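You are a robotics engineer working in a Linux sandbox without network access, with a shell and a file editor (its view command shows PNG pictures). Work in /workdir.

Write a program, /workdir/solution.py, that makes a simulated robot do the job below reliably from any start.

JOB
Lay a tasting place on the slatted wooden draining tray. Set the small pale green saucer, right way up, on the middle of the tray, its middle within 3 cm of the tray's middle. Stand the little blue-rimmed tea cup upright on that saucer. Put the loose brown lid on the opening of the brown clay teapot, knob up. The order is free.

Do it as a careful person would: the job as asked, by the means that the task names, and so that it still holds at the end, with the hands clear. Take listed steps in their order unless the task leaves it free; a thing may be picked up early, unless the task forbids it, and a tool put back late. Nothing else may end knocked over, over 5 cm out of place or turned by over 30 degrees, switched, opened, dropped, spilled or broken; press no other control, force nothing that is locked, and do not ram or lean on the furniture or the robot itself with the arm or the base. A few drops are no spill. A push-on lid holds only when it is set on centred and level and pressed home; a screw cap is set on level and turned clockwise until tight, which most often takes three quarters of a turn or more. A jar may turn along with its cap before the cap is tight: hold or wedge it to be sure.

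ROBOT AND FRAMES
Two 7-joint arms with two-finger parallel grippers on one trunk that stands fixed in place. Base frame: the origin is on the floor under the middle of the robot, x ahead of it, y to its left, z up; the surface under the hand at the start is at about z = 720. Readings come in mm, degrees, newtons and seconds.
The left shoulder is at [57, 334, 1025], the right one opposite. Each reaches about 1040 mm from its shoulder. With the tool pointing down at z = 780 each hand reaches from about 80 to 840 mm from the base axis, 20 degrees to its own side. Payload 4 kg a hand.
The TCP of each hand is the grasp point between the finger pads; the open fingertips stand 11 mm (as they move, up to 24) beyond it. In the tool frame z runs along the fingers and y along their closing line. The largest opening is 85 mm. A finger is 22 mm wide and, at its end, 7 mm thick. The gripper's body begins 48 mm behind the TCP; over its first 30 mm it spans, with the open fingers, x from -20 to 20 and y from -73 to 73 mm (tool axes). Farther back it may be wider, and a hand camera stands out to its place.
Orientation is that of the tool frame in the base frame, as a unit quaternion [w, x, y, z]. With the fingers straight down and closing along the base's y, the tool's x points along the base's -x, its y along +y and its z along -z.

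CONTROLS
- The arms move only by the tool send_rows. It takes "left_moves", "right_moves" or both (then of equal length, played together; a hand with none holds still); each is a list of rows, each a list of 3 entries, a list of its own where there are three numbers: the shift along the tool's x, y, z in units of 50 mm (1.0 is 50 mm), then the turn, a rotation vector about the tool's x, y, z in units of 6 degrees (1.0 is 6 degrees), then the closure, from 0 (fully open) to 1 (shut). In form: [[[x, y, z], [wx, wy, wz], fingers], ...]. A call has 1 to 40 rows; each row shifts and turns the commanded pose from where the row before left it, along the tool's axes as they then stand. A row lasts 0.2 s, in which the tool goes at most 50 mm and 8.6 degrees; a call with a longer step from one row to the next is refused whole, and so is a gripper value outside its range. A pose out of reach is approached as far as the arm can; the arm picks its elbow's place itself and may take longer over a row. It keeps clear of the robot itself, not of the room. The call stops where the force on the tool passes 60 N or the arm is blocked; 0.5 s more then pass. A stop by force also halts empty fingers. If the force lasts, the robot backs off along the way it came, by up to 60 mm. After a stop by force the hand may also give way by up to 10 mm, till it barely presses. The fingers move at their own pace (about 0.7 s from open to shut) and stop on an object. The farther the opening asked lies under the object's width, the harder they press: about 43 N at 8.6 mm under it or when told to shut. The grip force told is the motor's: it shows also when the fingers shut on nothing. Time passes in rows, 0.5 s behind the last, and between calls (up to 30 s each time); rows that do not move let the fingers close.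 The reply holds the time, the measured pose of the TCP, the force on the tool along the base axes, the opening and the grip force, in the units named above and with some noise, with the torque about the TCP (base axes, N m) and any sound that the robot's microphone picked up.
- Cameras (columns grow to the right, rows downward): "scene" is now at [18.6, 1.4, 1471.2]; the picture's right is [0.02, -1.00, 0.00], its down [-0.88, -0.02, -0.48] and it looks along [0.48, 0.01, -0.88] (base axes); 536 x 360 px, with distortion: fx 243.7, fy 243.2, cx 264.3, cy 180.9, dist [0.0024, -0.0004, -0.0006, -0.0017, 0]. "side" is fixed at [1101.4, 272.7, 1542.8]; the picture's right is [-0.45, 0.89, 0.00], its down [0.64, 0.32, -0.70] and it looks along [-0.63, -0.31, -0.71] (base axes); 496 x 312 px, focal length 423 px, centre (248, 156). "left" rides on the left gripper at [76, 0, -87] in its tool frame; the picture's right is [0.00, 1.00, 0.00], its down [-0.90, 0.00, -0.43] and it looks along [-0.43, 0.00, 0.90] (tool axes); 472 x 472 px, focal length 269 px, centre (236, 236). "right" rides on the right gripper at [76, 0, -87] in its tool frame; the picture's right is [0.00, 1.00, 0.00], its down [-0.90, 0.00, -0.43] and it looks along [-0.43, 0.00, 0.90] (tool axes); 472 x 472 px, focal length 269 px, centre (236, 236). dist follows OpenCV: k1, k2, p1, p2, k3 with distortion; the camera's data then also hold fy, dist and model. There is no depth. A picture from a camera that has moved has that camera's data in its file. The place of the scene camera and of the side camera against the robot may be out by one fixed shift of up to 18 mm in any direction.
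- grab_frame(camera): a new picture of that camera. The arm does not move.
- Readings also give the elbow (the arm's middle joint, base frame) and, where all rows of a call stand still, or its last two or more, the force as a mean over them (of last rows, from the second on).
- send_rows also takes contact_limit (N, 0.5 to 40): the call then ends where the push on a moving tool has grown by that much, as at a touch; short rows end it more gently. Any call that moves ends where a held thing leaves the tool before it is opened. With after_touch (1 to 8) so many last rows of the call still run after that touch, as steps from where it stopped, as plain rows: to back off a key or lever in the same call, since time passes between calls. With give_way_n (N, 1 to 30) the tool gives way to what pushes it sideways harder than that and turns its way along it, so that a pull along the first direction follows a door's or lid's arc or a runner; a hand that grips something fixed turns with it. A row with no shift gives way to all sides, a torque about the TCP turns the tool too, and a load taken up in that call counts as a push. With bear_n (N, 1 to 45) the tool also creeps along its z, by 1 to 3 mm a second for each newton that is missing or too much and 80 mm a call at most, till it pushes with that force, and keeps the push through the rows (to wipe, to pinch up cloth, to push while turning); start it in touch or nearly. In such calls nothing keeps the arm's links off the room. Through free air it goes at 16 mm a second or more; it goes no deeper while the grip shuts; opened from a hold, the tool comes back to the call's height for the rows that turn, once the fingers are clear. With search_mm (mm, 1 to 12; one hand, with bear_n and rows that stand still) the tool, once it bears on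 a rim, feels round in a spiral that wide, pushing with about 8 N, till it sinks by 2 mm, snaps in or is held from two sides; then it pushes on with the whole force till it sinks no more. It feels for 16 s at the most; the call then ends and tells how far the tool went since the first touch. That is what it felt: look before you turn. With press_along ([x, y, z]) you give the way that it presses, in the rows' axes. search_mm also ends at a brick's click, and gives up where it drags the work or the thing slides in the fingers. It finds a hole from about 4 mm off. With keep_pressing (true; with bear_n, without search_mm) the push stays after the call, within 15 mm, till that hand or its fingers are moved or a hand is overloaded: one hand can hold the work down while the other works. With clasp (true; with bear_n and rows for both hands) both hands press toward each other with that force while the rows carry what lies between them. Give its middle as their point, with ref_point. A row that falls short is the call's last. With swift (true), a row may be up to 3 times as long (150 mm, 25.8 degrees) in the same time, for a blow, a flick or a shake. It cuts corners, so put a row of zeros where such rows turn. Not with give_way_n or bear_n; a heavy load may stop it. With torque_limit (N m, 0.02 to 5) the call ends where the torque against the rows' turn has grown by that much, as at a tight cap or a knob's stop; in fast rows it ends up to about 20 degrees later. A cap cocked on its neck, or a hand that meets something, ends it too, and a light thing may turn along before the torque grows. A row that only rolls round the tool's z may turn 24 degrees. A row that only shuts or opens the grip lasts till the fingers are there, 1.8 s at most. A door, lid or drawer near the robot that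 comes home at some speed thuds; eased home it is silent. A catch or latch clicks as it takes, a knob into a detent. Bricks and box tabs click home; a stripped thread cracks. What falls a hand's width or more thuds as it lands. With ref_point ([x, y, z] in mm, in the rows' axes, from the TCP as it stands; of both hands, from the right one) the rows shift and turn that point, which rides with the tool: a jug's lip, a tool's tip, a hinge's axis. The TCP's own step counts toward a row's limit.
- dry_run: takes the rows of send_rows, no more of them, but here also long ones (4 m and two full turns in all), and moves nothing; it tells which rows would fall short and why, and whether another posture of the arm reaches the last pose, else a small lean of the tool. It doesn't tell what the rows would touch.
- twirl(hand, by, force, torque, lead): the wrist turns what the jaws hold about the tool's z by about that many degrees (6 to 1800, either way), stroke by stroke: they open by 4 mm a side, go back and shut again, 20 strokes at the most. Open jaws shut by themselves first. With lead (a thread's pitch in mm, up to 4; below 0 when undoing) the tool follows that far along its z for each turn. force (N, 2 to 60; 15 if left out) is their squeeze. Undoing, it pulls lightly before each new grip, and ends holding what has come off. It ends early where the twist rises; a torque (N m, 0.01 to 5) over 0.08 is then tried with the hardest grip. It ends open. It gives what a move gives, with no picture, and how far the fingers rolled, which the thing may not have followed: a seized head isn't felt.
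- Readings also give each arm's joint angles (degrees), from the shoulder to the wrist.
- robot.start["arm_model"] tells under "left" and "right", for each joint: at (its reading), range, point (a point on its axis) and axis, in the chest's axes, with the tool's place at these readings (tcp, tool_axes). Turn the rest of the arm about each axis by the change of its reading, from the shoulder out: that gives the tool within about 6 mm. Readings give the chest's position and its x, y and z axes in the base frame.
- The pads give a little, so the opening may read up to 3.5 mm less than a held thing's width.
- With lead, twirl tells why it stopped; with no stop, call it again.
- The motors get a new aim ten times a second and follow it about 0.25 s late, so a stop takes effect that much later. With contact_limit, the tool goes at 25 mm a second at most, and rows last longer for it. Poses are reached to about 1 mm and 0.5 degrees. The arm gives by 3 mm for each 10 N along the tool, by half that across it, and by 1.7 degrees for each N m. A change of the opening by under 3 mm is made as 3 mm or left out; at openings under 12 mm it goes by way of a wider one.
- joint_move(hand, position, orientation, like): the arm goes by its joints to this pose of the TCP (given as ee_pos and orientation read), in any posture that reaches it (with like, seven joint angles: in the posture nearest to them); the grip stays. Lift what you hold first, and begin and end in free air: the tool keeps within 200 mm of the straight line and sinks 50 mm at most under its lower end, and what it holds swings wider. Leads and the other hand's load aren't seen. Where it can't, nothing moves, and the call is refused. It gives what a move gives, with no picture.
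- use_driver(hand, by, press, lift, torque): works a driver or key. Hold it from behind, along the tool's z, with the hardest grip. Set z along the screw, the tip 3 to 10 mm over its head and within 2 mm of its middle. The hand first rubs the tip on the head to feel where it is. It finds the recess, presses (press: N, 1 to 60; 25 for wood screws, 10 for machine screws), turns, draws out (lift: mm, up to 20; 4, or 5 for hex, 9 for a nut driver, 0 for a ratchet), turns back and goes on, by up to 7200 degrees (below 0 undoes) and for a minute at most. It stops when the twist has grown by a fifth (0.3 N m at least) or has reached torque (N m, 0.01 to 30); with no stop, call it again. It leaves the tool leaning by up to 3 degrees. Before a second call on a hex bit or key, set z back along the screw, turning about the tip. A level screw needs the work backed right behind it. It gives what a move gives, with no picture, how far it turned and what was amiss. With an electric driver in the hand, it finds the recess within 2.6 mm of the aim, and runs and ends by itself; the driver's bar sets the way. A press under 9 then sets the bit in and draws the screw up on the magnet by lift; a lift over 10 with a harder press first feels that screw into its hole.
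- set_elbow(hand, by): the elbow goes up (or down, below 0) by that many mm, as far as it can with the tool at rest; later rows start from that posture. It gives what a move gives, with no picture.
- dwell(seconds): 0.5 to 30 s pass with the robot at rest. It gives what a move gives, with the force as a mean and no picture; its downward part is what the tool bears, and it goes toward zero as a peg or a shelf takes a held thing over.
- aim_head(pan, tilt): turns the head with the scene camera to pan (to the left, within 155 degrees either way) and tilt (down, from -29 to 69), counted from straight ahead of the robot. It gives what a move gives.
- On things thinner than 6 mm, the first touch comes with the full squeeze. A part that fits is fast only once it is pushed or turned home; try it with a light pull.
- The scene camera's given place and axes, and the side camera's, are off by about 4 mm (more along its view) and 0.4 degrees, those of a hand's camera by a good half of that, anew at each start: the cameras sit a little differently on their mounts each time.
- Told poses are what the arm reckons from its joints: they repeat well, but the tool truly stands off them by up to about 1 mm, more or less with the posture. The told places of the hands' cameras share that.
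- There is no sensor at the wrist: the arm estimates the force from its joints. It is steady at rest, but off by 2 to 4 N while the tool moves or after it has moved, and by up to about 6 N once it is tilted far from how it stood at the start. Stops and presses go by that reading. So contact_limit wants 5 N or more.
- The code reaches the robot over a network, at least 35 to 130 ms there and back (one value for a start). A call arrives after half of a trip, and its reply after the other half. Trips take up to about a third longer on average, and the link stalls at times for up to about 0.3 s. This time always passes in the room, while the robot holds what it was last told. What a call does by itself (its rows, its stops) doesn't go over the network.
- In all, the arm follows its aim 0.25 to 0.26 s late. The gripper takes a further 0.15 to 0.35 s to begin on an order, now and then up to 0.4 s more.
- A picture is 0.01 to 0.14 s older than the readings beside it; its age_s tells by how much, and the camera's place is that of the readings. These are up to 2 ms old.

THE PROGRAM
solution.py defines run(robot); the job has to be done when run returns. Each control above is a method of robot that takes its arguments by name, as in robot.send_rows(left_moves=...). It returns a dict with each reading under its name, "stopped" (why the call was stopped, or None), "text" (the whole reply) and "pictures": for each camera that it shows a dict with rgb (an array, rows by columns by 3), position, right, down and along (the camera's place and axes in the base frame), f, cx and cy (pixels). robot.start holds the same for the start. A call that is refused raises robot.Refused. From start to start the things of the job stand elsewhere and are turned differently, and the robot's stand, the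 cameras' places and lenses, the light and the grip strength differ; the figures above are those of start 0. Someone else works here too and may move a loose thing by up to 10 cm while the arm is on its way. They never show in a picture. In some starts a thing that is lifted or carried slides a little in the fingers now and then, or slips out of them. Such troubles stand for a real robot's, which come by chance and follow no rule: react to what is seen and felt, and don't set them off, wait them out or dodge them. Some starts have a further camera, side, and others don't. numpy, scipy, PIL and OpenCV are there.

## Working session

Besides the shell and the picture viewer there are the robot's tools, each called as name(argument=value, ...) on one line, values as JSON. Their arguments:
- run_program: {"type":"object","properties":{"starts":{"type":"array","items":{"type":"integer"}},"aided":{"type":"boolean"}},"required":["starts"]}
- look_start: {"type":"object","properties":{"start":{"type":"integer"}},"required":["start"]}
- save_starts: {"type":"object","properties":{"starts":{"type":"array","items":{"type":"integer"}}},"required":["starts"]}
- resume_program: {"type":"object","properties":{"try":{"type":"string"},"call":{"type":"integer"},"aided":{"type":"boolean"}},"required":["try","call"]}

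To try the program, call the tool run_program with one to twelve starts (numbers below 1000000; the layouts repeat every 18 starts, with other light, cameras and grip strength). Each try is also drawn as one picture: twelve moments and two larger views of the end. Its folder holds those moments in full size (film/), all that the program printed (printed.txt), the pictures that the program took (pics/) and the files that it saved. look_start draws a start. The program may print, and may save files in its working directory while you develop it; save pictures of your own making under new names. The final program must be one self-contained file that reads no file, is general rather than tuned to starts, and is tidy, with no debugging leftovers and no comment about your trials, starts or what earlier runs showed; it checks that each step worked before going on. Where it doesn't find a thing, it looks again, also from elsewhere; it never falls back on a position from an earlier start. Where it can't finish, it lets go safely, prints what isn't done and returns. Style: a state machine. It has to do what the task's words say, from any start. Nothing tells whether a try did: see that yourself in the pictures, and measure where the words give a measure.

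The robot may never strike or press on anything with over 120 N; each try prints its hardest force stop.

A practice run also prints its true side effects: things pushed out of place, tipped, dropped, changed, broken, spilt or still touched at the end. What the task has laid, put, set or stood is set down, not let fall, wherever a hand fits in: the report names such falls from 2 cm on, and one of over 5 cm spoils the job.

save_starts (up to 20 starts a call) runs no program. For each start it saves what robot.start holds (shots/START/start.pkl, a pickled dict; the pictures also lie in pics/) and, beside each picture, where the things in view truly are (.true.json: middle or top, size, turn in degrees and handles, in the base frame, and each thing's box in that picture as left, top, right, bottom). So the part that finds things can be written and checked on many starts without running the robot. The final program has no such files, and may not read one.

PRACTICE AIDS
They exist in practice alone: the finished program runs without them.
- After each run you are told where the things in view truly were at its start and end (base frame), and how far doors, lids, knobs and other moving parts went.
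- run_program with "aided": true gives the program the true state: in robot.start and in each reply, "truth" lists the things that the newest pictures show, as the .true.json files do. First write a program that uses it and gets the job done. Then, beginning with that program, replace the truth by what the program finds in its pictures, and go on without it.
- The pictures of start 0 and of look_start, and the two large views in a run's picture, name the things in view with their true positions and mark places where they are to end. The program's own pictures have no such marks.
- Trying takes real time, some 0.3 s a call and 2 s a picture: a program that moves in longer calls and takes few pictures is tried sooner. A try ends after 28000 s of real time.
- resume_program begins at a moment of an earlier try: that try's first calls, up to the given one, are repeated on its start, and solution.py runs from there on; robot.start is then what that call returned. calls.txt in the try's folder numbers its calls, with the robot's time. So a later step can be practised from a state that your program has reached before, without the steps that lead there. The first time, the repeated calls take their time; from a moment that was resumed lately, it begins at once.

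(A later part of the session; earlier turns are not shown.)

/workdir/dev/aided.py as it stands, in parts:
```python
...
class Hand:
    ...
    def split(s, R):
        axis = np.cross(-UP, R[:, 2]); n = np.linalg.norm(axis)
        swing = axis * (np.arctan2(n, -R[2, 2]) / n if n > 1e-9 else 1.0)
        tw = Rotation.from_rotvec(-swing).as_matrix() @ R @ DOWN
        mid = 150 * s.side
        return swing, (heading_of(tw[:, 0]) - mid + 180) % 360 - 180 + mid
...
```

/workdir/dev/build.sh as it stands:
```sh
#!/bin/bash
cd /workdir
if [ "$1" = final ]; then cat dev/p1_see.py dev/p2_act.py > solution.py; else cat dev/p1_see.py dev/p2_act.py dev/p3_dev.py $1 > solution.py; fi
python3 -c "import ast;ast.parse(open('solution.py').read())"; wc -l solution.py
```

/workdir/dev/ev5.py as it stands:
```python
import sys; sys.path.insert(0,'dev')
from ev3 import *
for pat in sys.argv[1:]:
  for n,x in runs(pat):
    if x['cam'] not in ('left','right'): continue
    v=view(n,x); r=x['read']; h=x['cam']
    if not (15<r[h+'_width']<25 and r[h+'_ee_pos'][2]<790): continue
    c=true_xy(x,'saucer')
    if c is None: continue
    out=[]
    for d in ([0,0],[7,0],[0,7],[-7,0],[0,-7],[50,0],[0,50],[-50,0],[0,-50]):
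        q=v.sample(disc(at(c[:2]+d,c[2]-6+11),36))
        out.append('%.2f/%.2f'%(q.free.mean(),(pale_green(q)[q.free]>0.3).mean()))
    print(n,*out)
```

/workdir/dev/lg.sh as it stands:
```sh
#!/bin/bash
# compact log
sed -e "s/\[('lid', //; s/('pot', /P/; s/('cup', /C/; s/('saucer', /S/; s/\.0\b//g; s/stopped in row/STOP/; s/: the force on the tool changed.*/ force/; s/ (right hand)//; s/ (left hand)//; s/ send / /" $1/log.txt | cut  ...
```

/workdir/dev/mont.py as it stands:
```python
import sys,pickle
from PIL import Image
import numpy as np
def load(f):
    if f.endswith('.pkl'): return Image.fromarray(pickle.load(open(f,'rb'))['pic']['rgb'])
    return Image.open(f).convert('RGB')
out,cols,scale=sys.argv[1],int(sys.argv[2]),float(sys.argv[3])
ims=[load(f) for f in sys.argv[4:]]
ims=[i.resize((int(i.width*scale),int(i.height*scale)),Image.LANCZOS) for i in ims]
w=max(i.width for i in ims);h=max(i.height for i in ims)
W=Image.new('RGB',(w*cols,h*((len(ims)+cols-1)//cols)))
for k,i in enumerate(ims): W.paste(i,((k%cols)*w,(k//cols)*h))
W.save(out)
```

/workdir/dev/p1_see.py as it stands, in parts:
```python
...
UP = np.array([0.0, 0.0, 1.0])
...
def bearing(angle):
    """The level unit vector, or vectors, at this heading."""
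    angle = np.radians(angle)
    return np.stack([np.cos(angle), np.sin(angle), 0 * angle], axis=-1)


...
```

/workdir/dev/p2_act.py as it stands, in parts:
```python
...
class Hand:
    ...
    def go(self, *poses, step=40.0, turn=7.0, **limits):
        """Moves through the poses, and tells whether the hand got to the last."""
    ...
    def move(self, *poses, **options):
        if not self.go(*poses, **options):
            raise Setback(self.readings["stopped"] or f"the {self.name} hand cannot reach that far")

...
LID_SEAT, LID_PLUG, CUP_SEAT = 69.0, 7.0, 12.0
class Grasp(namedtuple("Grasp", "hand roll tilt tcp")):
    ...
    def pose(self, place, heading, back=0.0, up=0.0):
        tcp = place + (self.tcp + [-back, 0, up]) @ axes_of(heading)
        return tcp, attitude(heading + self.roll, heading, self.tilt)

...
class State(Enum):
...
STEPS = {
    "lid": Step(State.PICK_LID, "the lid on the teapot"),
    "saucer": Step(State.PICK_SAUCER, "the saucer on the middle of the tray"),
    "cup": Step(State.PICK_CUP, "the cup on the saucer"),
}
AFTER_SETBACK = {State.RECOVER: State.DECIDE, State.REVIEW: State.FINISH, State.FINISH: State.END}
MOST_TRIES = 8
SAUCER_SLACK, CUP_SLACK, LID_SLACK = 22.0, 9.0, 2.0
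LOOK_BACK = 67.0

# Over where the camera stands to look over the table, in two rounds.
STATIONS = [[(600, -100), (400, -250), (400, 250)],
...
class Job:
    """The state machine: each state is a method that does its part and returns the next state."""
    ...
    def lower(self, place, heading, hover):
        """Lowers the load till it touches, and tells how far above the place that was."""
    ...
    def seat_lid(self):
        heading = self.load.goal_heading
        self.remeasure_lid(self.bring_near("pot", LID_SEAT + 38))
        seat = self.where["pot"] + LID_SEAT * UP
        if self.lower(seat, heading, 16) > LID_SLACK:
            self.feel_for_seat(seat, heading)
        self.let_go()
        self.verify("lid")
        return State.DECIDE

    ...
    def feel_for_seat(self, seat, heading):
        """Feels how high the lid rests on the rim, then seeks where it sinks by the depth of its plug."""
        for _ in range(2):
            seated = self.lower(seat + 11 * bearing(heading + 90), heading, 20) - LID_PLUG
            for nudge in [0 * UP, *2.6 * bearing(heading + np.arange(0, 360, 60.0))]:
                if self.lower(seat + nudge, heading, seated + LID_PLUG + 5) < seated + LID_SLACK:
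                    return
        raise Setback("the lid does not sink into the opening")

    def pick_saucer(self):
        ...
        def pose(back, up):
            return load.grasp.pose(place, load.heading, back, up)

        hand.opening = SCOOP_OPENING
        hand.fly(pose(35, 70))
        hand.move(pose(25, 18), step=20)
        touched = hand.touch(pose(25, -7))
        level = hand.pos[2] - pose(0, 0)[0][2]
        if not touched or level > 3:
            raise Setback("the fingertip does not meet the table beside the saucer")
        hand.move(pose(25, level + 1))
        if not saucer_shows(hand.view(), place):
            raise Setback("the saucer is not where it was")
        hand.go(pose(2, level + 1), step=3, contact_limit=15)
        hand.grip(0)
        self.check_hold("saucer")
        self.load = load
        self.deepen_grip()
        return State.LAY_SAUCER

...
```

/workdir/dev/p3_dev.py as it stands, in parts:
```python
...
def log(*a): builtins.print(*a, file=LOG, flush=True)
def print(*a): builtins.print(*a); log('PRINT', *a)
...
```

run_program(starts=[17,1,8,9,11,6,21,25], aided=true)

```text
start 17: the program ran to its end; ended at 124 s after 70 calls; force stops 0; side effects: none; picture: runs/015_start17/film.png
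truly, at the start (base frame, mm): saucer middle [347.0, -373.0, 726.0], turned -61.0 degrees; slatted tea tray top top [587.0, -150.0, 755.0], turned -90.0 degrees; tea cup middle [376.0, -185.0, 741.0], turned 9.0 degrees; teapot lid middle [363.0, -11.0, 740.0], turned -152.0 degrees; clay teapot middle [383.0, 280.0, 760.0], turned -118.0 degrees; slop bowl middle [790.0, -550.0, 760.0], turned -90.0 degrees; tea cloth middle [512.0, -671.0, 723.0], its own corners [[364.0, -550.0, 723.0], [388.0, -809.0, 724.0], [650.0, -789.0, 724.0], [626.0, -530.0, 726.0]], 100% lying open; slatted tea tray middle [587.0, -150.0, 737.0], turned -90.0 degrees
truly, at the end (base frame, mm): saucer middle [347.0, -373.0, 726.0], turned -61.0 degrees; slatted tea tray top top [587.0, -150.0, 755.0], turned -90.0 degrees; tea cup middle [376.0, -185.0, 741.0], turned 9.0 degrees; teapot lid middle [383.0, 277.0, 809.0], turned -115.0 degrees; clay teapot middle [384.0, 279.0, 760.0], turned -118.0 degrees; tea cloth middle [512.0, -671.0, 723.0], its own corners [[364.0, -550.0, 723.0], [388.0, -809.0, 724.0], [650.0, -789.0, 724.0], [626.0, -530.0, 726.0]], 100% lying open

start 1: the program ran to its end; ended at 125 s after 70 calls; force stops 0; side effects: none; picture: runs/015_start1/film.png
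truly, at the start (base frame, mm): saucer middle [414.0, -250.0, 726.0], turned -51.0 degrees; slatted tea tray top top [639.0, -50.0, 755.0], turned -90.0 degrees; tea cup middle [419.0, -85.0, 741.0], turned 68.0 degrees; teapot lid middle [417.0, 54.0, 740.0], turned 4.0 degrees; clay teapot middle [427.0, 332.0, 760.0], turned 90.0 degrees; slatted tea tray middle [639.0, -50.0, 737.0], turned -90.0 degrees; leaf dish middle [719.0, 320.0, 738.0], turned -90.0 degrees
truly, at the end (base frame, mm): saucer middle [414.0, -250.0, 726.0], turned -51.0 degrees; slatted tea tray top top [639.0, -50.0, 755.0], turned -90.0 degrees; tea cup middle [419.0, -85.0, 741.0], turned 68.0 degrees; teapot lid middle [430.0, 335.0, 809.0], turned 44.0 degrees; clay teapot middle [427.0, 332.0, 760.0], turned 89.0 degrees; tea cloth middle [562.0, -571.0, 723.0], its own corners [[414.0, -450.0, 723.0], [438.0, -709.0, 724.0], [700.0, -689.0, 724.0], [676.0, -430.0, 726.0]], 100% lying open

start 8: the program ran to its end; ended at 125 s after 70 calls; force stops 0; side effects: none; picture: runs/015_start8/film.png
truly, at the start (base frame, mm): saucer middle [450.0, -294.0, 726.0], turned -42.0 degrees; slatted tea tray top top [739.0, -100.0, 755.0], turned -90.0 degrees; tea cup middle [496.0, 101.0, 741.0], turned -12.0 degrees; teapot lid middle [512.0, 6.0, 740.0], turned 86.0 degrees; clay teapot middle [461.0, 268.0, 760.0], turned -136.0 degrees; slatted tea tray middle [739.0, -100.0, 737.0], turned -90.0 degrees; leaf dish middle [819.0, 270.0, 738.0], turned -90.0 degrees
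truly, at the end (base frame, mm): saucer middle [450.0, -294.0, 726.0], turned -42.0 degrees; slatted tea tray top top [739.0, -100.0, 755.0], turned -90.0 degrees; tea cup middle [496.0, 101.0, 741.0], turned -12.0 degrees; teapot lid middle [458.0, 266.0, 809.0], turned 125.0 degrees; clay teapot middle [461.0, 268.0, 760.0], turned -136.0 degrees; tea cloth middle [562.0, -621.0, 723.0], its own corners [[414.0, -500.0, 723.0], [438.0, -759.0, 724.0], [700.0, -738.0, 724.0], [676.0, -480.0, 726.0]], 100% lying open

start 9: the program ran to its end; ended at 134 s after 72 calls; force stops 0; side effects: none; picture: runs/015_start9/film.png
truly, at the start (base frame, mm): saucer middle [487.0, -222.0, 726.0], turned -171.0 degrees; slatted tea tray top top [759.0, -50.0, 755.0], turned -90.0 degrees; tea cup middle [474.0, -25.0, 741.0], turned -156.0 degrees; teapot lid middle [389.0, 182.0, 740.0], turned 163.0 degrees; clay teapot middle [561.0, 444.0, 760.0], turned 16.0 degrees; leaf dish middle [839.0, 320.0, 738.0], turned -90.0 degrees
truly, at the end (base frame, mm): saucer middle [487.0, -222.0, 726.0], turned -171.0 degrees; slatted tea tray top top [759.0, -50.0, 755.0], turned -90.0 degrees; tea cup middle [474.0, -25.0, 741.0], turned -156.0 degrees; teapot lid middle [564.0, 444.0, 809.0], turned -158.0 degrees; clay teapot middle [561.0, 444.0, 760.0], turned 16.0 degrees; tea cloth middle [562.0, -571.0, 723.0], its own corners [[414.0, -450.0, 723.0], [438.0, -709.0, 724.0], [700.0, -688.0, 724.0], [676.0, -430.0, 726.0]], 100% lying open

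start 11: the program ran to its end; ended at 125 s after 70 calls; force stops 0; side effects: none; picture: runs/015_start11/film.png
truly, at the start (base frame, mm): saucer middle [405.0, -198.0, 726.0], turned -70.0 degrees; slatted tea tray top top [700.0, -29.0, 755.0], turned -90.0 degrees; tea cup middle [384.0, 3.0, 741.0], turned 76.0 degrees; teapot lid middle [483.0, 164.0, 740.0], turned -52.0 degrees; clay teapot middle [568.0, 400.0, 760.0], turned -166.0 degrees; slatted tea tray middle [700.0, -29.0, 737.0], turned -90.0 degrees; leaf dish middle [780.0, 341.0, 738.0], turned -90.0 degrees
truly, at the end (base frame, mm): saucer middle [405.0, -198.0, 726.0], turned -70.0 degrees; slatted tea tray top top [700.0, -29.0, 755.0], turned -90.0 degrees; tea cup middle [384.0, 3.0, 741.0], turned 76.0 degrees; teapot lid middle [565.0, 398.0, 809.0], turned -12.0 degrees; clay teapot middle [568.0, 399.0, 760.0], turned -166.0 degrees; tea cloth middle [562.0, -621.0, 723.0], its own corners [[414.0, -500.0, 723.0], [438.0, -759.0, 724.0], [700.0, -739.0, 724.0], [676.0, -480.0, 726.0]], 100% lying open

start 6: the program ran to its end; ended at 156 s after 82 calls; force stops 0; side effects: none; picture: runs/015_start6/film.png
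truly, at the start (base frame, mm): saucer middle [494.0, -316.0, 726.0], turned -24.0 degrees; slatted tea tray top top [787.0, -50.0, 755.0], turned -90.0 degrees; tea cup middle [487.0, -86.0, 741.0], turned -34.0 degrees; teapot lid middle [487.0, 271.0, 740.0], turned -95.0 degrees; clay teapot middle [729.0, 421.0, 760.0], turned -88.0 degrees; leaf dish middle [867.0, 320.0, 738.0], turned -90.0 degrees; slatted tea tray middle [787.0, -50.0, 737.0], turned -90.0 degrees
truly, at the end (base frame, mm): saucer middle [494.0, -316.0, 726.0], turned -24.0 degrees; slatted tea tray top top [787.0, -50.0, 755.0], turned -90.0 degrees; tea cup middle [487.0, -86.0, 741.0], turned -34.0 degrees; teapot lid middle [730.0, 417.0, 809.0], turned -72.0 degrees; clay teapot middle [729.0, 421.0, 760.0], turned -88.0 degrees; tea cloth middle [612.0, -571.0, 723.0], its own corners [[464.0, -450.0, 723.0], [488.0, -709.0, 724.0], [750.0, -689.0, 724.0], [726.0, -430.0, 726.0]], 100% lying open

start 21: the program ran to its end; ended at 129 s after 70 calls; force stops 0; side effects: none; picture: runs/015_start21/film.png
truly, at the start (base frame, mm): saucer middle [449.0, -335.0, 726.0], turned 99.0 degrees; slatted tea tray top top [700.0, -231.0, 755.0], turned -90.0 degrees; tea cup middle [471.0, -452.0, 741.0], turned 96.0 degrees; teapot lid middle [471.0, -75.0, 740.0], turned 10.0 degrees; clay teapot middle [495.0, 321.0, 760.0], turned -94.0 degrees; tea cloth middle [562.0, -671.0, 723.0], its own corners [[414.0, -550.0, 723.0], [438.0, -809.0, 724.0], [700.0, -788.0, 724.0], [676.0, -530.0, 726.0]], 100% lying open; slop bowl middle [840.0, -550.0, 760.0], turned -90.0 degrees; slatted tea tray middle [700.0, -231.0, 737.0], turned -90.0 degrees
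truly, at the end (base frame, mm): saucer middle [449.0, -335.0, 726.0], turned 99.0 degrees; slatted tea tray top top [700.0, -231.0, 755.0], turned -90.0 degrees; tea cup middle [471.0, -452.0, 741.0], turned 96.0 degrees; teapot lid middle [497.0, 318.0, 809.0], turned 50.0 degrees; clay teapot middle [495.0, 321.0, 760.0], turned -94.0 degrees; tea cloth middle [562.0, -671.0, 723.0], its own corners [[414.0, -550.0, 723.0], [438.0, -809.0, 724.0], [700.0, -788.0, 724.0], [676.0, -530.0, 726.0]], 100% lying open

start 25: the program ran to its end; ended at 137 s after 72 calls; force stops 0; side effects: none; picture: runs/015_start25/film.png
truly, at the start (base frame, mm): saucer middle [447.0, -379.0, 726.0], turned -84.0 degrees; slatted tea tray top top [742.0, -150.0, 755.0], turned -90.0 degrees; tea cup middle [446.0, -55.0, 741.0], turned 113.0 degrees; teapot lid middle [416.0, 184.0, 740.0], turned 148.0 degrees; clay teapot middle [584.0, 277.0, 760.0], turned -59.0 degrees; leaf dish middle [822.0, 220.0, 738.0], turned -90.0 degrees; slatted tea tray middle [742.0, -150.0, 737.0], turned -90.0 degrees
truly, at the end (base frame, mm): saucer middle [447.0, -379.0, 726.0], turned -84.0 degrees; slatted tea tray top top [742.0, -150.0, 755.0], turned -90.0 degrees; tea cup middle [446.0, -55.0, 741.0], turned 113.0 degrees; teapot lid middle [582.0, 274.0, 809.0], turned 160.0 degrees; clay teapot middle [582.0, 276.0, 760.0], turned -62.0 degrees; tea cloth middle [562.0, -671.0, 723.0], its own corners [[414.0, -550.0, 723.0], [438.0, -809.0, 724.0], [700.0, -789.0, 724.0], [676.0, -530.0, 726.0]], 100% lying open
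```

```bash
cd /workdir && cat > /tmp/map.py <<'E'
import glob,ast,numpy as np,cv2
W=np.full((600,1200,3),255,np.uint8)
for k,f in enumerate(sorted(glob.glob('runs/015_*/log.txt'))):
    L=open(f).read().split('\n'); m=[l for l in L if l.startswith('MAP')][0]; sh=[l for l in L if l.startswith('POTSH')][0]
    a=np.array(ast.literal_eval(m[4:])); ox,oy=150+300*(k%4),150+300*(k//4)
    cv2.putText(W,f[9:-8]+sh[8:],(ox-140,oy-135),0,0.4,(0,0,0))
    cv2.line(W,(ox-130,oy),(ox+130,oy),(200,200,200));cv2.line(W,(ox,oy-130),(ox,oy+130),(200,200,200))
    for x,y,g in a: cv2.putText(W,'%.1f'%g,(int(ox+30*x-12),int(oy-30*y+4)),0,0.45,(0,140,0) if g<a[:,2].min()+2 else (0,0,220),1)
cv2.imwrite('/tmp/m.png',W)
E
python3 /tmp/map.py
```

```text
(no output)
```

View /tmp/m.png

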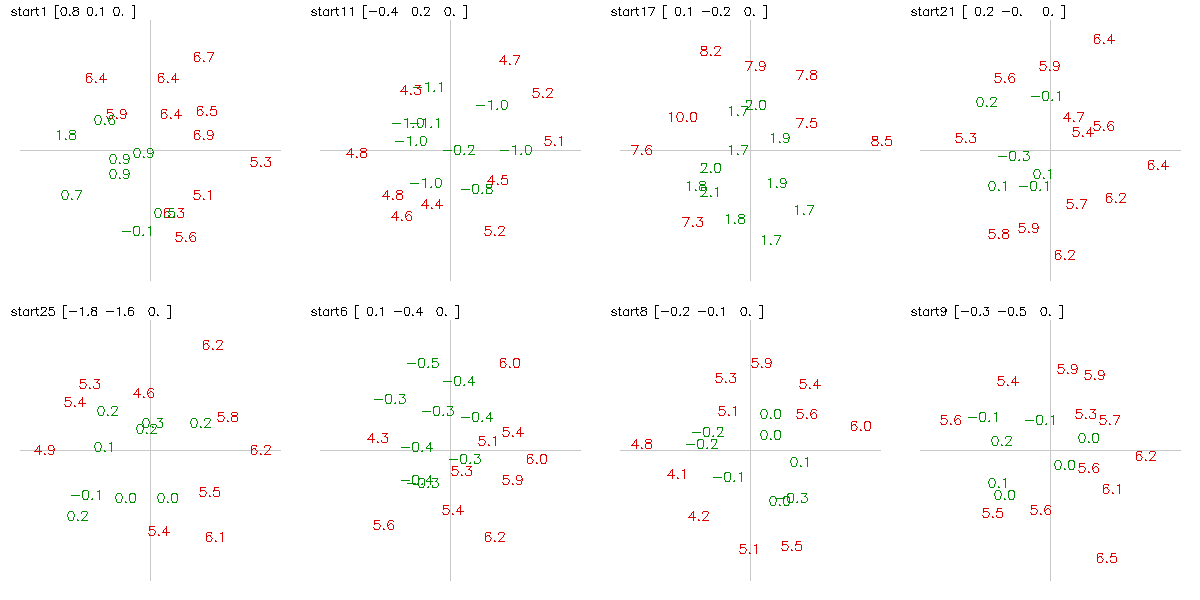

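```bash
cd /workdir && for s in 8 11; do echo == $s; dev/lg.sh runs/013_start$s 400 | awk '/STATE pick_saucer/{f=1} /STATE pick_cup/{f=0} f' | grep -v "STATE\|TRAY\|VERIFY\|False\|w 85\|w 84" | sed -E 's/\(\[.*S\(/S(/' | cut -c1-130; done
```

```text
== 8
  PIC 46 14_pick_saucer.pkl left S([450, -294, 726], 0))]
  PIC 48 15_pick_saucer.pkl left S([450, -294, 726], 0))]
  SPOT saucer True [ 449.8 -291.4  720. ] ([450, -294, 726], 0) 
  LOAD saucer right roll -90 tilt 50 hd -69 4
  51 right t101 [419.7, -214.2, 818.7] F [0.2, -0.6, 3.5] w 19.6 n 11 
  52 right t102 [423.5, -223.5, 767] F [0.3, -0.7, 3.7] w 19.6 n 3 
  53 right t106 [423.8, -223.2, 747.6] F [0.8, 1.3, 5.6] w 19.6 n 13 STOP 13 force
  54 right t106 [423.7, -224.1, 747.9] F [0.3, 0.6, 3.2] w 19.6 n 1 
  PIC 55 16_pick_saucer.pkl right S([450, -294, 726], 0))]
  56 right t108 [431.1, -246, 748.9] F [-0.3, 2.1, 1.8] w 19.6 n 8 
  57 right t110 [431.4, -244.7, 749.2] F [-0.2, 0.4, 3.6] w 5.6 n 2 
  59 right t113 [440.7, -270.6, 810.1] F [-1.2, 1.7, 0.6] w 0 n 22 STOP 13: the held thing left the tool; the commanded pose is no
PRINT PICK_SAUCER: STOP 13: the held thing left the tool; the commanded pose is now the measured one
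  60 right t115 [440.9, -270.8, 810.2] F [-0.9, 1.5, 0.4] w 20.1 n 2 
  61 right t116 [433.2, -252, 845.3] F [0.4, 0.5, -1] w 20.1 n 4 
  PIC 63 17_pick_saucer.pkl right S([459, -315, 726], 0))]
  PIC 65 18_pick_saucer.pkl right S([459, -315, 726], 0))]
  SPOT saucer True [ 459.1 -314.   720. ] ([459, -315, 726], 0) 
  LOAD saucer right roll -90 tilt 50 hd 78 34
  67 right t131 [441.5, -394.1, 817.6] F [-1.2, 0.1, -1.4] w 20.4 n 38 
  68 right t132 [443.4, -385.1, 766.7] F [-1.1, -1.8, -2.6] w 20.4 n 3 
  69 right t135 [443.4, -386.5, 748.1] F [-1.1, -2.2, -0.4] w 20.1 n 13 STOP 13 force
  70 right t136 [443.6, -385.2, 748.4] F [-1.4, -3.4, -1.7] w 20.4 n 1 
  PIC 71 19_pick_saucer.pkl right S([459, -315, 726], 0))]
  72 right t138 [449.1, -361.9, 748.5] F [-2.7, -3.2, -3.5] w 20.4 n 8 
  73 right t140 [449.2, -361.7, 749.1] F [-2.4, -2.7, -1.4] w 6.5 n 2 
  75 right t143 [455.8, -332, 812.4] F [-1.4, -1.7, -1.7] w 0 n 23 STOP 13: the held thing left the tool; the commanded pose is no
PRINT PICK_SAUCER: STOP 13: the held thing left the tool; the commanded pose is now the measured one
  76 right t144 [456, -331.6, 812.9] F [-1.3, -1.4, -1.8] w 20.1 n 2 
  77 right t146 [452.1, -350.4, 848.5] F [-0.9, -0.7, -3.5] w 20.1 n 5 
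  PIC 79 20_pick_saucer.pkl right S([463, -292, 726], 0))]
  PIC 81 21_pick_saucer.pkl right S([463, -292, 726], 0))]
  SPOT saucer True [ 462.9 -290.8  720. ] ([463, -292, 726], 0) 
  LOAD saucer right roll -90 tilt 50 hd 111 19
  83 right t166 [493, -366.9, 886.1] F [-0.8, -4.3, -1.4] w 20.1 n 40 
  84 right t167 [491.8, -368.6, 818.4] F [-1, -3, -3.2] w 20.1 n 2 
  85 right t168 [489, -358.7, 766.9] F [-1.9, -2.3, -2.1] w 20.1 n 3 
  86 right t171 [489.3, -358.8, 748.1] F [-3.3, -2.1, 0.3] w 19.6 n 13 STOP 13 force
  87 right t172 [488.8, -359.3, 748.6] F [-2.5, -3.5, -2.2] w 20.1 n 1 
  PIC 88 22_pick_saucer.pkl right S([463, -292, 726], 0))]
  89 right t174 [480.7, -336.9, 749.1] F [-0.3, -2.2, -1.4] w 20.1 n 8 
  90 right t175 [480.5, -337, 749.2] F [0.1, -1.2, -0.8] w 6 n 2 
  92 right t180 [451.5, -260.3, 836.5] F [-0.3, -1.4, -2.3] w 4.4 n 22 
  93 right t182 [451.8, -260.1, 835] F [-1.3, -1.9, -0.3] w 4.4 n 5 STOP 4 force
  94 right t183 [451.8, -260.1, 835] F [-1.5, -1.5, -0.9] w 16 n 2 
  95 right t184 [450.5, -260.1, 816.6] F [0, -0.9, 1.3] w 16 n 5 
  96 right t186 [450.5, -260.1, 816.4] F [-0.2, -0.8, 1.1] w 10.9 n 2 
  97 right t189 [476, -324.8, 783.4] F [-0.5, -2.1, -1.9] w 10.9 n 14 
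  98 right t191 [475.1, -323.7, 846.9] F [-0.6, -2.6, -6] w 10.9 n 7 
  99 right t197 [695, -115.1, 842.3] F [-2, -2.1, -2.7] w 10.9 n 28 
  100 right t203 [693.7, -115.7, 799.1] F [1.2, -0.8, -0.2] w 10.9 n 29 STOP 25 force
  101 right t204 [694, -115.6, 800.4] F [1.1, -1.3, -0.5] w 20.1 n 2 
  102 right t206 [660.5, -127.8, 785.1] F [-0.5, 0.6, -1.9] w 19.6 n 8 
  103 right t208 [659.9, -126.8, 845.5] F [0.5, -2.6, -1.7] w 19.6 n 4 
  PIC 105 23_lay_saucer.pkl right S([730, -104, 761], 0))]
  SPOT saucer True [ 728.4 -102.4  755. ] ([730, -104, 761], 0) 
== 11
  PIC 219 24_pick_saucer.pkl left S([405, -198, 726], 0))]
  PIC 221 25_pick_saucer.pkl left S([405, -198, 726], 0))]
  SPOT saucer True [ 405.7 -195.6  720. ] ([405, -198, 726], 0) 
  LOAD saucer left roll 90 tilt 50 hd -102 -29
  223 left t361 [422, -114.4, 818.2] F [-0.7, 0.3, 1.2] w 19.8 n 32 
  224 left t362 [420.6, -125.2, 767.1] F [-0.1, 0.2, 0.8] w 19.8 n 3 
  225 left t366 [420.9, -124, 748.1] F [-1.1, 0, 2.3] w 19.8 n 13 STOP 13 force
  226 left t366 [419.8, -123.8, 749] F [-0.9, 0, 0.9] w 19.8 n 1 
  PIC 227 26_pick_saucer.pkl left S([405, -198, 726], 0))]
  228 left t368 [416.7, -147.7, 748.7] F [-1.1, 0.3, 0.7] w 19.8 n 8 
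  229 left t370 [416.7, -147.7, 749.5] F [-0.7, -0.5, 3.2] w 6.1 n 2 
  231 left t374 [403.3, -209.4, 829] F [-0.2, 0.2, 1.1] w 0 n 23 STOP 20: the held thing left the tool; the commanded pose is now 
PRINT PICK_SAUCER: STOP 20: the held thing left the tool; the commanded pose is now the measured one
  232 left t376 [403.4, -209.4, 829.3] F [-0.4, -0.1, 1] w 20.1 n 2 
  233 left t378 [405.2, -202.4, 868.6] F [0.6, -0.6, 0.3] w 20.1 n 5 
  PIC 235 27_pick_saucer.pkl left S([393, -237, 726], 0))]
  PIC 237 28_pick_saucer.pkl left S([393, -237, 726], 0))]
  SPOT saucer True [ 393.7 -234.1  720. ] ([393, -237, 726], 0) 
  PIC 239 29_pick_saucer.pkl left S([393, -237, 726], 0))]
  SPOT saucer True [ 393.7 -234.   720. ] ([393, -237, 726], 0) 
  LOAD saucer right roll -90 tilt 50 hd 92 56
  242 right t401 [395.4, -316.8, 818.2] F [1.5, 0.5, -1.1] w 20.5 n 31 
  243 right t402 [395.4, -306.7, 766.4] F [2.3, -0.7, -1.4] w 20.5 n 3 
  244 right t405 [396, -307.8, 748.3] F [1.7, 1.5, -0.4] w 20.1 n 13 STOP 13 force
  245 right t406 [395.5, -307, 749.2] F [2, 0.8, -1.8] w 20.5 n 1 
  PIC 246 30_pick_saucer.pkl right S([393, -237, 726], 0))]
  247 right t408 [394.5, -284, 749] F [1.7, -0.5, -3] w 20.5 n 8 
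  248 right t410 [394.9, -283.5, 749.5] F [0.9, 0.9, -1] w 6.1 n 2 
  250 right t415 [393.1, -200.8, 837.1] F [1.2, 0.9, -1.3] w 3 n 23 
  251 right t416 [393.3, -200.8, 836.6] F [1.5, -0.8, 0.4] w 3 n 5 STOP 3 force
  252 right t417 [393.3, -200.8, 836.6] F [1.7, 0, -0.9] w 16 n 2 
  253 right t419 [392.3, -200.6, 818.7] F [0.9, 0.1, 0] w 16 n 5 
  254 right t420 [392.3, -200.5, 818.6] F [0.5, 0.1, -0.1] w 0 n 2 
PRINT PICK_SAUCER: the saucer is not in the fingers
  255 right t422 [392.3, -200.5, 818.6] F [0.6, 0.2, 0] w 20.1 n 2 
  256 right t423 [392.4, -200.5, 859] F [-0.4, 0.5, -1.4] w 20.1 n 4 
  PIC 258 31_pick_saucer.pkl right S([393, -228, 726], 0))]
  PIC 261 32_pick_saucer.pkl left S([393, -228, 726], 0))]
  SPOT saucer True [ 394.1 -225.6  720. ] ([393, -228, 726], 0) 
  LOAD saucer left roll 90 tilt 50 hd -89 -30
  263 left t446 [393.1, -143.7, 818.7] F [-1.2, 0.5, 0.9] w 20.1 n 30 
  264 left t447 [392.3, -152.7, 767] F [-1.5, 0.8, 0.5] w 20.1 n 3 
  265 left t450 [393.1, -152.4, 748] F [-1.5, 0.8, 1.7] w 20.1 n 13 STOP 13 force
  266 left t451 [393.2, -152.9, 748.3] F [-1.3, 0.7, 0.7] w 20.1 n 1 
  PIC 267 33_pick_saucer.pkl left S([393, -228, 726], 0))]
  268 left t453 [392.6, -176.5, 748.8] F [-0.3, 0.6, 0.8] w 20.1 n 8 
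  269 left t454 [392.3, -176.7, 749.3] F [-0.2, 0.6, 2.7] w 5.7 n 2 
  271 left t459 [394.2, -259.2, 836.1] F [-1.1, 0.6, -1.4] w 4.2 n 22 
  272 left t461 [394.7, -259.4, 834.6] F [-0.9, 0.7, 0] w 4.2 n 4 STOP 4 force
  273 left t462 [394.7, -259.4, 834.5] F [-0.9, 0.9, -0.1] w 16 n 2 
  274 left t463 [393.4, -258.8, 815.3] F [-0.3, 0.8, -0.8] w 16 n 5 
  275 left t465 [394, -259.1, 816.3] F [0.1, 0, -0.5] w 10.3 n 2 
  276 left t469 [392.5, -191.1, 783.6] F [-1, 0.3, -0.3] w 10.3 n 14 
  277 left t471 [392.9, -191.6, 846.2] F [-0.6, 0.6, -0.3] w 10.3 n 7 
  278 left t474 [657.7, -5, 844.6] F [-2.7, 0, 0.3] w 10.3 n 15 
  279 left t481 [659.2, -6.6, 794.1] F [-2.6, 0.4, 1.4] w 10.3 n 30 STOP 30 force
  280 left t482 [658.4, -5.8, 793.1] F [-3.4, 0.5, 0.1] w 20.5 n 2 
  281 left t484 [628.7, 11.2, 785.8] F [-1.4, 0.4, 0.4] w 20.5 n 8 
  282 left t486 [629.3, 10.6, 845.8] F [-1.5, 0.3, -0.1] w 20.5 n 4 
  PIC 284 34_lay_saucer.pkl left S([695, -23, 761], 0))]
  SPOT saucer True [694.6 -20.6 755. ] ([695, -23, 761], 0) 
```

```bash
cd /workdir && python3 - <<'E'
p='dev/p2_act.py'; s=open(p).read()
def rep(a,b):
    global s
    assert s.count(a)==1,(s.count(a),a)
    s=s.replace(a,b)
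rep('''        seat = self.where["pot"] + LID_SEAT * UP
        if self.lower''','''        seat = self.where["pot"] + LID_SEAT * UP - MOUTH_OFFSET * bearing(heading)
        if self.lower''')
rep('''        """Feels how high the lid rests on the rim, then seeks where it sinks by the depth of its plug."""
        for _ in range(2):
            seated = self.lower(seat + 11 * bearing(heading + 90), heading, 20) - LID_PLUG
            for nudge in [0 * UP, *2.6 * bearing(heading + np.arange(0, 360, 60.0))]:
                if self.lower(seat + nudge, heading, seated + LID_PLUG + 5) < seated + LID_SLACK:
                    return
''','''        """Feels how high the lid rests on the rim, then taps round, downhill, till it sinks by its plug's depth."""
        for turn in (0, 30, 0):
            seated = self.lower(seat + 11 * bearing(heading + 90), heading, 20) - LID_PLUG
            spots, gaps = [seat, *(seat + 2.3 * bearing(turn + np.arange(0, 360, 60.0)))], []
            for spot in spots:
                gaps.append(self.lower(spot, heading, seated + LID_PLUG + 5))
                if gaps[-1] < seated + LID_SLACK:
                    return
            seat = spots[np.argmin(gaps)]
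''')
rep("LOOK_BACK = 67.0\n","LOOK_BACK = 67.0\nMOUTH_OFFSET = 0.8  # The pot's opening shows that much farther ahead than it is.\n")
rep('''        hand.move(pose(25, level + 1))''','''        hand.move(pose(25, level + V[0]))''')
rep('''        hand.go(pose(2, level + 1), step=3, contact_limit=15)''','''        hand.go(pose(V[1], level + V[0]), step=3, contact_limit=15)''')
rep("MOST_TRIES = 8\n","MOST_TRIES = 8\nV = [1, 2]\n")
open(p,'w').write(s)
E
cat > dev/x_scoop.py <<'E'


# dev: saucer only, scoop variants
for _k in ('lid', 'cup'): del STEPS[_k]
MOST_TRIES = 6
VARS = [[1, 2], [0, -5], [-1, -5], [1, -5], [0, -5], [-2, -5]]
_ps = Job.pick_saucer
def _pick(self):
    V[:] = VARS[self.tries['saucer'] - 1]; log('VARIANT', V); self.scoop_headings = []
    return _ps(self)
Job.pick_saucer = _pick
Job.saucer_is_on = lambda self: False
Job.lay_saucer = lambda self: State.RECOVER
E
dev/build.sh dev/x_scoop.py
```

```text
1120 solution.py
```

run_program(starts=[1,8,11,4,10,16], aided=true)

```text
start 1: the program ran to its end; ended at 366 s after 153 calls; force stops 0; side effects: none; picture: runs/016_start1/film.png
truly, at the start (base frame, mm): saucer middle [414.0, -250.0, 726.0], turned -51.0 degrees; slatted tea tray top top [639.0, -50.0, 755.0], turned -90.0 degrees; tea cup middle [419.0, -85.0, 741.0], turned 68.0 degrees; teapot lid middle [417.0, 54.0, 740.0], turned 4.0 degrees; clay teapot middle [427.0, 332.0, 760.0], turned 90.0 degrees; slatted tea tray middle [639.0, -50.0, 737.0], turned -90.0 degrees; leaf dish middle [719.0, 320.0, 738.0], turned -90.0 degrees
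truly, at the end (base frame, mm): saucer middle [419.0, -276.0, 726.0], turned -58.0 degrees; slatted tea tray top top [639.0, -50.0, 755.0], turned -90.0 degrees; tea cup middle [419.0, -85.0, 741.0], turned 68.0 degrees; teapot lid middle [417.0, 54.0, 740.0], turned 4.0 degrees; clay teapot middle [427.0, 332.0, 760.0], turned 90.0 degrees; tea cloth middle [562.0, -571.0, 723.0], its own corners [[414.0, -450.0, 723.0], [438.0, -709.0, 724.0], [700.0, -689.0, 724.0], [676.0, -430.0, 726.0]], 100% lying open
PICK_SAUCER: the saucer is not in the fingers
PICK_SAUCER: the saucer is not in the fingers
Not done: the saucer on the middle of the tray.

start 8: the program ran to its end; ended at 281 s after 130 calls; force stops 0; side effects: none; picture: runs/016_start8/film.png
truly, at the start (base frame, mm): saucer middle [450.0, -294.0, 726.0], turned -42.0 degrees; slatted tea tray top top [739.0, -100.0, 755.0], turned -90.0 degrees; tea cup middle [496.0, 101.0, 741.0], turned -12.0 degrees; teapot lid middle [512.0, 6.0, 740.0], turned 86.0 degrees; clay teapot middle [461.0, 268.0, 760.0], turned -136.0 degrees; slatted tea tray middle [739.0, -100.0, 737.0], turned -90.0 degrees; leaf dish middle [819.0, 270.0, 738.0], turned -90.0 degrees
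truly, at the end (base frame, mm): saucer middle [508.0, -311.0, 726.0], turned -38.0 degrees; slatted tea tray top top [739.0, -100.0, 755.0], turned -90.0 degrees; tea cup middle [496.0, 101.0, 741.0], turned -12.0 degrees; teapot lid middle [512.0, 6.0, 740.0], turned 86.0 degrees; clay teapot middle [461.0, 268.0, 760.0], turned -136.0 degrees; tea cloth middle [562.0, -621.0, 723.0], its own corners [[414.0, -500.0, 723.0], [438.0, -759.0, 724.0], [700.0, -738.0, 724.0], [676.0, -480.0, 726.0]], 100% lying open
PICK_SAUCER: the saucer is not in the fingers
PICK_SAUCER: the saucer is not where it was
Not done: the saucer on the middle of the tray.

start 11: the program ran to its end; ended at 270 s after 116 calls; force stops 0; side effects: none; picture: runs/016_start11/film.png
truly, at the start (base frame, mm): saucer middle [405.0, -198.0, 726.0], turned -70.0 degrees; slatted tea tray top top [700.0, -29.0, 755.0], turned -90.0 degrees; tea cup middle [384.0, 3.0, 741.0], turned 76.0 degrees; teapot lid middle [483.0, 164.0, 740.0], turned -52.0 degrees; clay teapot middle [568.0, 400.0, 760.0], turned -166.0 degrees; slatted tea tray middle [700.0, -29.0, 737.0], turned -90.0 degrees; leaf dish middle [780.0, 341.0, 738.0], turned -90.0 degrees
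truly, at the end (base frame, mm): saucer middle [405.0, -164.0, 726.0], turned -72.0 degrees; slatted tea tray top top [700.0, -29.0, 755.0], turned -90.0 degrees; tea cup middle [384.0, 3.0, 741.0], turned 76.0 degrees; teapot lid middle [483.0, 164.0, 740.0], turned -52.0 degrees; clay teapot middle [568.0, 400.0, 760.0], turned -166.0 degrees; tea cloth middle [562.0, -621.0, 723.0], its own corners [[414.0, -500.0, 723.0], [438.0, -759.0, 724.0], [700.0, -739.0, 724.0], [676.0, -480.0, 726.0]], 100% lying open
PICK_SAUCER: the saucer is not in the fingers
PICK_SAUCER: stopped in row 7 (right hand): the held thing left the tool; the commanded pose is now the measured one
PICK_SAUCER: the saucer is not in the fingers
PICK_SAUCER: the saucer is not in the fingers
Not done: the saucer on the middle of the tray.

start 4: the program ran to its end; ended at 322 s after 147 calls; force stops 0; side effects: none; picture: runs/016_start4/film.png
truly, at the start (base frame, mm): saucer middle [638.0, -403.0, 726.0], turned 28.0 degrees; slatted tea tray top top [746.0, -100.0, 755.0], turned -90.0 degrees; tea cup middle [406.0, -122.0, 741.0], turned -158.0 degrees; teapot lid middle [429.0, 46.0, 740.0], turned 83.0 degrees; clay teapot middle [608.0, 341.0, 760.0], turned -139.0 degrees; slatted tea tray middle [746.0, -100.0, 737.0], turned -90.0 degrees
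truly, at the end (base frame, mm): saucer middle [620.0, -415.0, 726.0], turned 28.0 degrees; slatted tea tray top top [746.0, -100.0, 755.0], turned -90.0 degrees; tea cup middle [406.0, -122.0, 741.0], turned -158.0 degrees; teapot lid middle [429.0, 46.0, 740.0], turned 83.0 degrees; clay teapot middle [608.0, 341.0, 760.0], turned -139.0 degrees; tea cloth middle [562.0, -621.0, 723.0], its own corners [[414.0, -500.0, 723.0], [438.0, -759.0, 724.0], [700.0, -738.0, 724.0], [676.0, -480.0, 726.0]], 100% lying open
PICK_SAUCER: stopped in row 22 (right hand): the held thing left the tool; the commanded pose is now the measured one
Not done: the saucer on the middle of the tray.

start 10: the program ran to its end; ended at 286 s after 141 calls; force stops 0; side effects: none; picture: runs/016_start10/film.png
truly, at the start (base frame, mm): saucer middle [488.0, -379.0, 726.0], turned -7.0 degrees; slatted tea tray top top [754.0, -100.0, 755.0], turned -90.0 degrees; tea cup middle [400.0, 106.0, 741.0], turned -30.0 degrees; teapot lid middle [552.0, -99.0, 740.0], turned -148.0 degrees; clay teapot middle [461.0, 282.0, 760.0], turned 104.0 degrees; slatted tea tray middle [754.0, -100.0, 737.0], turned -90.0 degrees; slop bowl middle [840.0, -500.0, 760.0], turned -90.0 degrees
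truly, at the end (base frame, mm): saucer middle [498.0, -311.0, 726.0], turned 8.0 degrees; slatted tea tray top top [754.0, -100.0, 755.0], turned -90.0 degrees; tea cup middle [400.0, 106.0, 741.0], turned -30.0 degrees; teapot lid middle [552.0, -99.0, 740.0], turned -148.0 degrees; clay teapot middle [461.0, 282.0, 760.0], turned 104.0 degrees; tea cloth middle [562.0, -621.0, 723.0], its own corners [[414.0, -500.0, 723.0], [438.0, -759.0, 724.0], [700.0, -739.0, 724.0], [676.0, -480.0, 726.0]], 100% lying open
PICK_SAUCER: the saucer is not in the fingers
PICK_SAUCER: the saucer is not in the fingers
Not done: the saucer on the middle of the tray.

start 16: the program ran to its end; ended at 238 s after 107 calls; force stops 0; side effects: none; picture: runs/016_start16/film.png
truly, at the start (base frame, mm): saucer middle [480.0, -278.0, 726.0], turned -138.0 degrees; slatted tea tray top top [710.0, -100.0, 755.0], turned -90.0 degrees; tea cup middle [491.0, 62.0, 741.0], turned 41.0 degrees; teapot lid middle [655.0, 183.0, 740.0], turned 114.0 degrees; clay teapot middle [723.0, 436.0, 760.0], turned -179.0 degrees; slatted tea tray middle [710.0, -100.0, 737.0], turned -90.0 degrees; leaf dish middle [790.0, 270.0, 738.0], turned -90.0 degrees
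truly, at the end (base frame, mm): saucer middle [473.0, -267.0, 726.0], turned -130.0 degrees; slatted tea tray top top [710.0, -100.0, 755.0], turned -90.0 degrees; tea cup middle [491.0, 62.0, 741.0], turned 41.0 degrees; teapot lid middle [655.0, 183.0, 740.0], turned 114.0 degrees; clay teapot middle [723.0, 436.0, 760.0], turned -179.0 degrees; tea cloth middle [612.0, -621.0, 723.0], its own corners [[464.0, -500.0, 723.0], [488.0, -759.0, 724.0], [750.0, -739.0, 724.0], [726.0, -480.0, 726.0]], 100% lying open
PICK_SAUCER: the saucer is not where it was
PICK_SAUCER: the saucer is not where it was
PICK_SAUCER: the saucer is not where it was
PICK_SAUCER: the saucer is not where it was
Not done: the saucer on the middle of the tray.
```

```bash
cd /workdir && cat > /tmp/sc.py <<'E'
import glob,re,sys
for f in sorted(glob.glob('runs/'+sys.argv[1]+'_*/log.txt')):
    print(f); out=None
    for l in open(f):
        if l.startswith('VARIANT'):
            if out: print(*out)
            out=[l.strip()[8:].ljust(9)]; on=False
        if out is None: continue
        m=re.match(r'\s+\d+ send (\w+) t\d+ \[(.*?)\] F \[(.*?)\] w ([\d.]+) n (\d+)(.*)',l)
        if 'LOAD' in l: on=True; out.append(l.split()[2][0]+l.split()[-2])
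        if 'STATE recover' in l: on=False
        if m and on and float(m[4])<30:
            z=float(m[2].split(',')[2]); w=float(m[4])
            if z<750 or w<15: out.append('%.1f/%.1f%s'%(z,w,'!' if 'stop' in m[6] else ''))
        if 'PRINT' in l: out.append(l[18:50].strip())
    print(*out)
E
python3 /tmp/sc.py 016; dev/lg.sh runs/016_start16 200 | grep -B3 PRINT | cut -c1-170 | head -30
```

```text
runs/016_start1/log.txt
[1, 2]    r87 747.7/19.3! 748.0/19.6 749.7/19.6 749.4/5.6 836.9/4.0 835.6/4.0! 817.2/10.4 784.5/10.4
[0, -5]   r86 748.1/20.0! 748.4/20.3 748.3/20.3 748.7/6.8 834.8/4.3 833.8/4.3! 815.6/10.8 781.7/10.8
[-1, -5]  r99 748.0/20.0! 748.1/19.6 747.1/19.6! 746.2/3.6 834.7/2.9 834.6/2.9! 815.9/0.0 the saucer is not in the finger
[1, -5]   r84 746.8/19.6! 747.7/19.6 747.9/19.6 747.2/6.8 834.7/4.3 833.6/4.3! 815.3/11.2 782.4/11.2
[0, -5]   r-68 747.9/19.6! 747.8/19.6 747.9/19.6 747.0/6.8 834.7/4.3 834.4/4.3! 816.6/10.4 782.7/10.4
[-2, -5]  r84 747.8/19.3! 747.6/19.3 747.4/19.3! 745.4/4.3 833.6/3.2 833.4/3.2! 815.6/0.0 the saucer is not in the finger e saucer on the middle of the tr
runs/016_start10/log.txt
[1, 2]    r-81 747.9/19.6! 748.3/19.6 748.5/20.0 748.9/6.4 836.7/3.6 836.7/3.6! 818.7/9.6 785.4/9.6
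[0, -5]   r70 748.1/20.0! 748.1/20.0 748.4/20.4 748.8/6.8 836.3/3.6 836.2/3.6! 833.6/0.0 the saucer is not in the finger
[-1, -5]  r-73 748.7/19.6! 748.4/19.2 747.8/19.6! 747.1/6.0 835.2/4.4 835.1/4.4! 816.8/10.4 783.7/10.4
[1, -5]   r63 748.0/20.0! 749.1/20.4 748.0/20.4 748.9/6.4 836.2/4.4 835.3/4.4! 816.9/10.8 784.1/10.8
[0, -5]   r-73 748.7/20.0! 748.6/20.0 748.7/20.0 749.1/6.8 835.3/4.4 835.1/4.4! 817.0/10.4 784.0/10.4
[-2, -5]  r63 748.0/19.6! 747.4/20.0 747.0/20.0! 745.6/0.0 the saucer is not in the finger e saucer on the middle of the tr
runs/016_start11/log.txt
[1, 2]    l-102 747.9/19.8! 748.1/20.1 749.8/20.1 750.0/5.7 837.1/4.2 834.8/4.2! 816.5/10.3 783.0/9.9
[0, -5]   l-101 748.0/19.8! 748.0/20.1 748.0/20.1 748.7/6.8 833.8/4.9 832.1/4.9! 813.6/11.0 781.0/9.1
[-1, -5]  r98 748.0/19.8! 747.9/19.4 748.0/19.4! 746.9/0.0 the saucer is not in the finger
[1, -5]   r98 748.1/19.8! 748.2/20.1 749.6/20.1 750.1/5.7 787.6/0.0! stopped in row 7 (right hand):
[0, -5]   r101 748.3/19.8! 748.2/19.8 748.0/20.1! 747.2/0.0 the saucer is not in the finger
[-2, -5]  l-115 747.9/20.1! 747.8/19.8 747.5/19.8! 745.1/0.0 the saucer is not in the finger e saucer on the middle of the tr
runs/016_start16/log.txt
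[1, 2]    r-68 748.5/19.8! 749.0/19.8 750.7/5.1 836.6/3.8 836.2/3.8! 817.8/9.9 785.5/9.9
[0, -5]   r83 747.9/19.5! 747.9/19.5 the saucer is not where it was
[-1, -5]  r83 748.1/20.5! 748.1/19.8 the saucer is not where it was
[1, -5]   r-67 747.9/19.5! 748.0/19.8 748.9/19.8 750.5/6.4 836.9/4.5 833.4/4.5! 814.5/10.9 782.7/10.9
[0, -5]   r84 747.7/19.5! 747.4/19.5 the saucer is not where it was
[-2, -5]  r84 748.0/20.5! 747.6/20.5 the saucer is not where it was e saucer on the middle of the tr
runs/016_start4/log.txt
[1, 2]    r38 748.2/19.6! 749.1/19.6 749.4/19.6 749.9/5.6 835.3/0.0! stopped in row 22 (right hand):
[0, -5]   r39 748.3/19.9! 748.3/19.9 748.3/19.9 750.1/6.3 835.8/4.5 835.3/4.5! 816.7/11.2 784.4/11.2
[-1, -5]  r39 748.2/19.6! 748.2/19.6 748.0/19.6! 747.4/6.6 836.3/3.5 836.4/3.5! 817.6/10.1 785.8/10.1
[1, -5]   r38 748.4/19.9! 749.2/19.9 748.4/19.9 750.4/6.3 835.8/4.5 833.8/4.5 811.5/12.2 783.0/12.2
[0, -5]   r38 748.3/19.9! 748.3/19.9 748.3/19.9 749.7/6.3 834.7/4.5 834.1/4.5! 815.3/11.2 783.4/10.8
[-2, -5]  r37 748.5/20.3! 748.0/20.3 747.7/20.3! 746.6/5.9 834.6/3.8 834.5/3.8! 816.1/10.5 783.6/10.5 e saucer on the middle of the tr
runs/016_start8/log.txt
[1, 2]    r-69 748.3/20.1! 748.6/20.1 749.6/20.4 749.9/5.3 838.2/3.6 836.6/3.6! 818.5/10.0 785.2/10.0
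[0, -5]   r82 748.0/20.1! 748.3/20.1 748.3/20.1 747.6/6.5 834.2/4.8 834.0/4.8! 815.9/10.9 783.1/10.4
[-1, -5]  r-69 748.4/20.1! 748.3/20.1 748.0/20.1! 747.1/0.0 the saucer is not in the finger
[1, -5]   r-69 748.4/20.4! 748.3/20.4 750.5/5.3 837.1/4.1 836.5/4.1! 818.5/10.0 785.4/8.8
[0, -5]   r-68 748.1/19.2! 748.1/19.2 748.0/19.6 747.4/6.8 834.5/4.4 833.9/4.4! 815.3/10.9 783.3/10.9
[-2, -5]  r83 748.0/19.2! 747.8/19.2 the saucer is not where it was e saucer on the middle of the tr
  52 right t109 [464.6, -347.1, 747.9] F [2.7, 2, 2.7] w 19.5 n 13 STOP 13 force
  53 right t110 [464.4, -347.1, 747.9] F [1.8, 2.4, 1.9] w 19.5 n 1 
  PIC 54 12_pick_saucer.pkl right ([655, 183, 740], 0)), P([723, 436, 760], 0)), C([491, 62, 741], 0)), S([475, -274, 726], 0))]
PRINT PICK_SAUCER: the saucer is not where it was
--
  61 right t132 [464.4, -347.2, 748.1] F [1.6, 0.6, 3.6] w 20.5 n 13 STOP 12 force
  62 right t133 [464.3, -347.5, 748.1] F [1.5, 2.1, 6.4] w 19.8 n 1 
  PIC 63 14_pick_saucer.pkl right ([655, 183, 740], 0)), P([723, 436, 760], 0)), C([491, 62, 741], 0)), S([475, -274, 726], 0))]
PRINT PICK_SAUCER: the saucer is not where it was
--
  94 right t204 [463.4, -340.2, 747.7] F [1.3, 2.9, 3.4] w 19.5 n 13 STOP 13 force
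  95 right t205 [463.6, -340.5, 747.4] F [1.5, 3, 3.9] w 19.5 n 1 
  PIC 96 18_pick_saucer.pkl right ([655, 183, 740], 0)), P([723, 436, 760], 0)), C([491, 62, 741], 0)), S([473, -267, 726], 0))]
PRINT PICK_SAUCER: the saucer is not where it was
--
  103 right t229 [463.3, -340.8, 748] F [1.6, 2.8, 4.1] w 20.5 n 13 STOP 13 force
  104 right t230 [463.3, -341.3, 747.6] F [0.4, 0, 7.3] w 20.5 n 1 
  PIC 105 20_pick_saucer.pkl right ([655, 183, 740], 0)), P([723, 436, 760], 0)), C([491, 62, 741], 0)), S([473, -267, 726], 0))]
PRINT PICK_SAUCER: the saucer is not where it was
--
STATE review call 106
STATE finish call 106
  107 right t238 [420.1, -470.1, 1039.7] F [1.9, 0.8, -1.5] w 20.5 n 30 
PRINT Not done: the saucer on the middle of the tray.
```

```bash
cd /workdir && python3 dev/ev5.py '016_*' '013_*' '012_*' | grep -i saucer | awk '{split($2,a,"/"); if (a[2]<0.97) print}' ; python3 dev/mont.py /tmp/m.png 2 1 runs/016_start16/12_pick_saucer.pkl $(ls runs/016_start8/*pick_saucer.pkl | tail -1)
```

```text
016_start1/15_pick_saucer 0.81/0.94 0.74/0.97 0.88/0.94 0.88/0.90 0.74/0.94 0.21/0.84 1.00/0.50 1.00/0.22 0.66/0.47
016_start16/12_pick_saucer 0.86/0.77 0.80/0.85 0.92/0.81 0.91/0.69 0.78/0.78 0.31/0.65 1.00/0.62 1.00/0.22 0.68/0.24
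016_start16/14_pick_saucer 0.85/0.78 0.79/0.86 0.92/0.81 0.91/0.70 0.78/0.79 0.29/0.66 1.00/0.62 1.00/0.23 0.69/0.24
016_start16/18_pick_saucer 0.86/0.67 0.81/0.77 0.93/0.73 0.91/0.59 0.79/0.65 0.31/0.70 1.00/0.63 1.00/0.21 0.67/0.21
016_start16/20_pick_saucer 0.86/0.66 0.80/0.75 0.92/0.72 0.91/0.58 0.78/0.62 0.29/0.72 1.00/0.63 1.00/0.23 0.70/0.23
```

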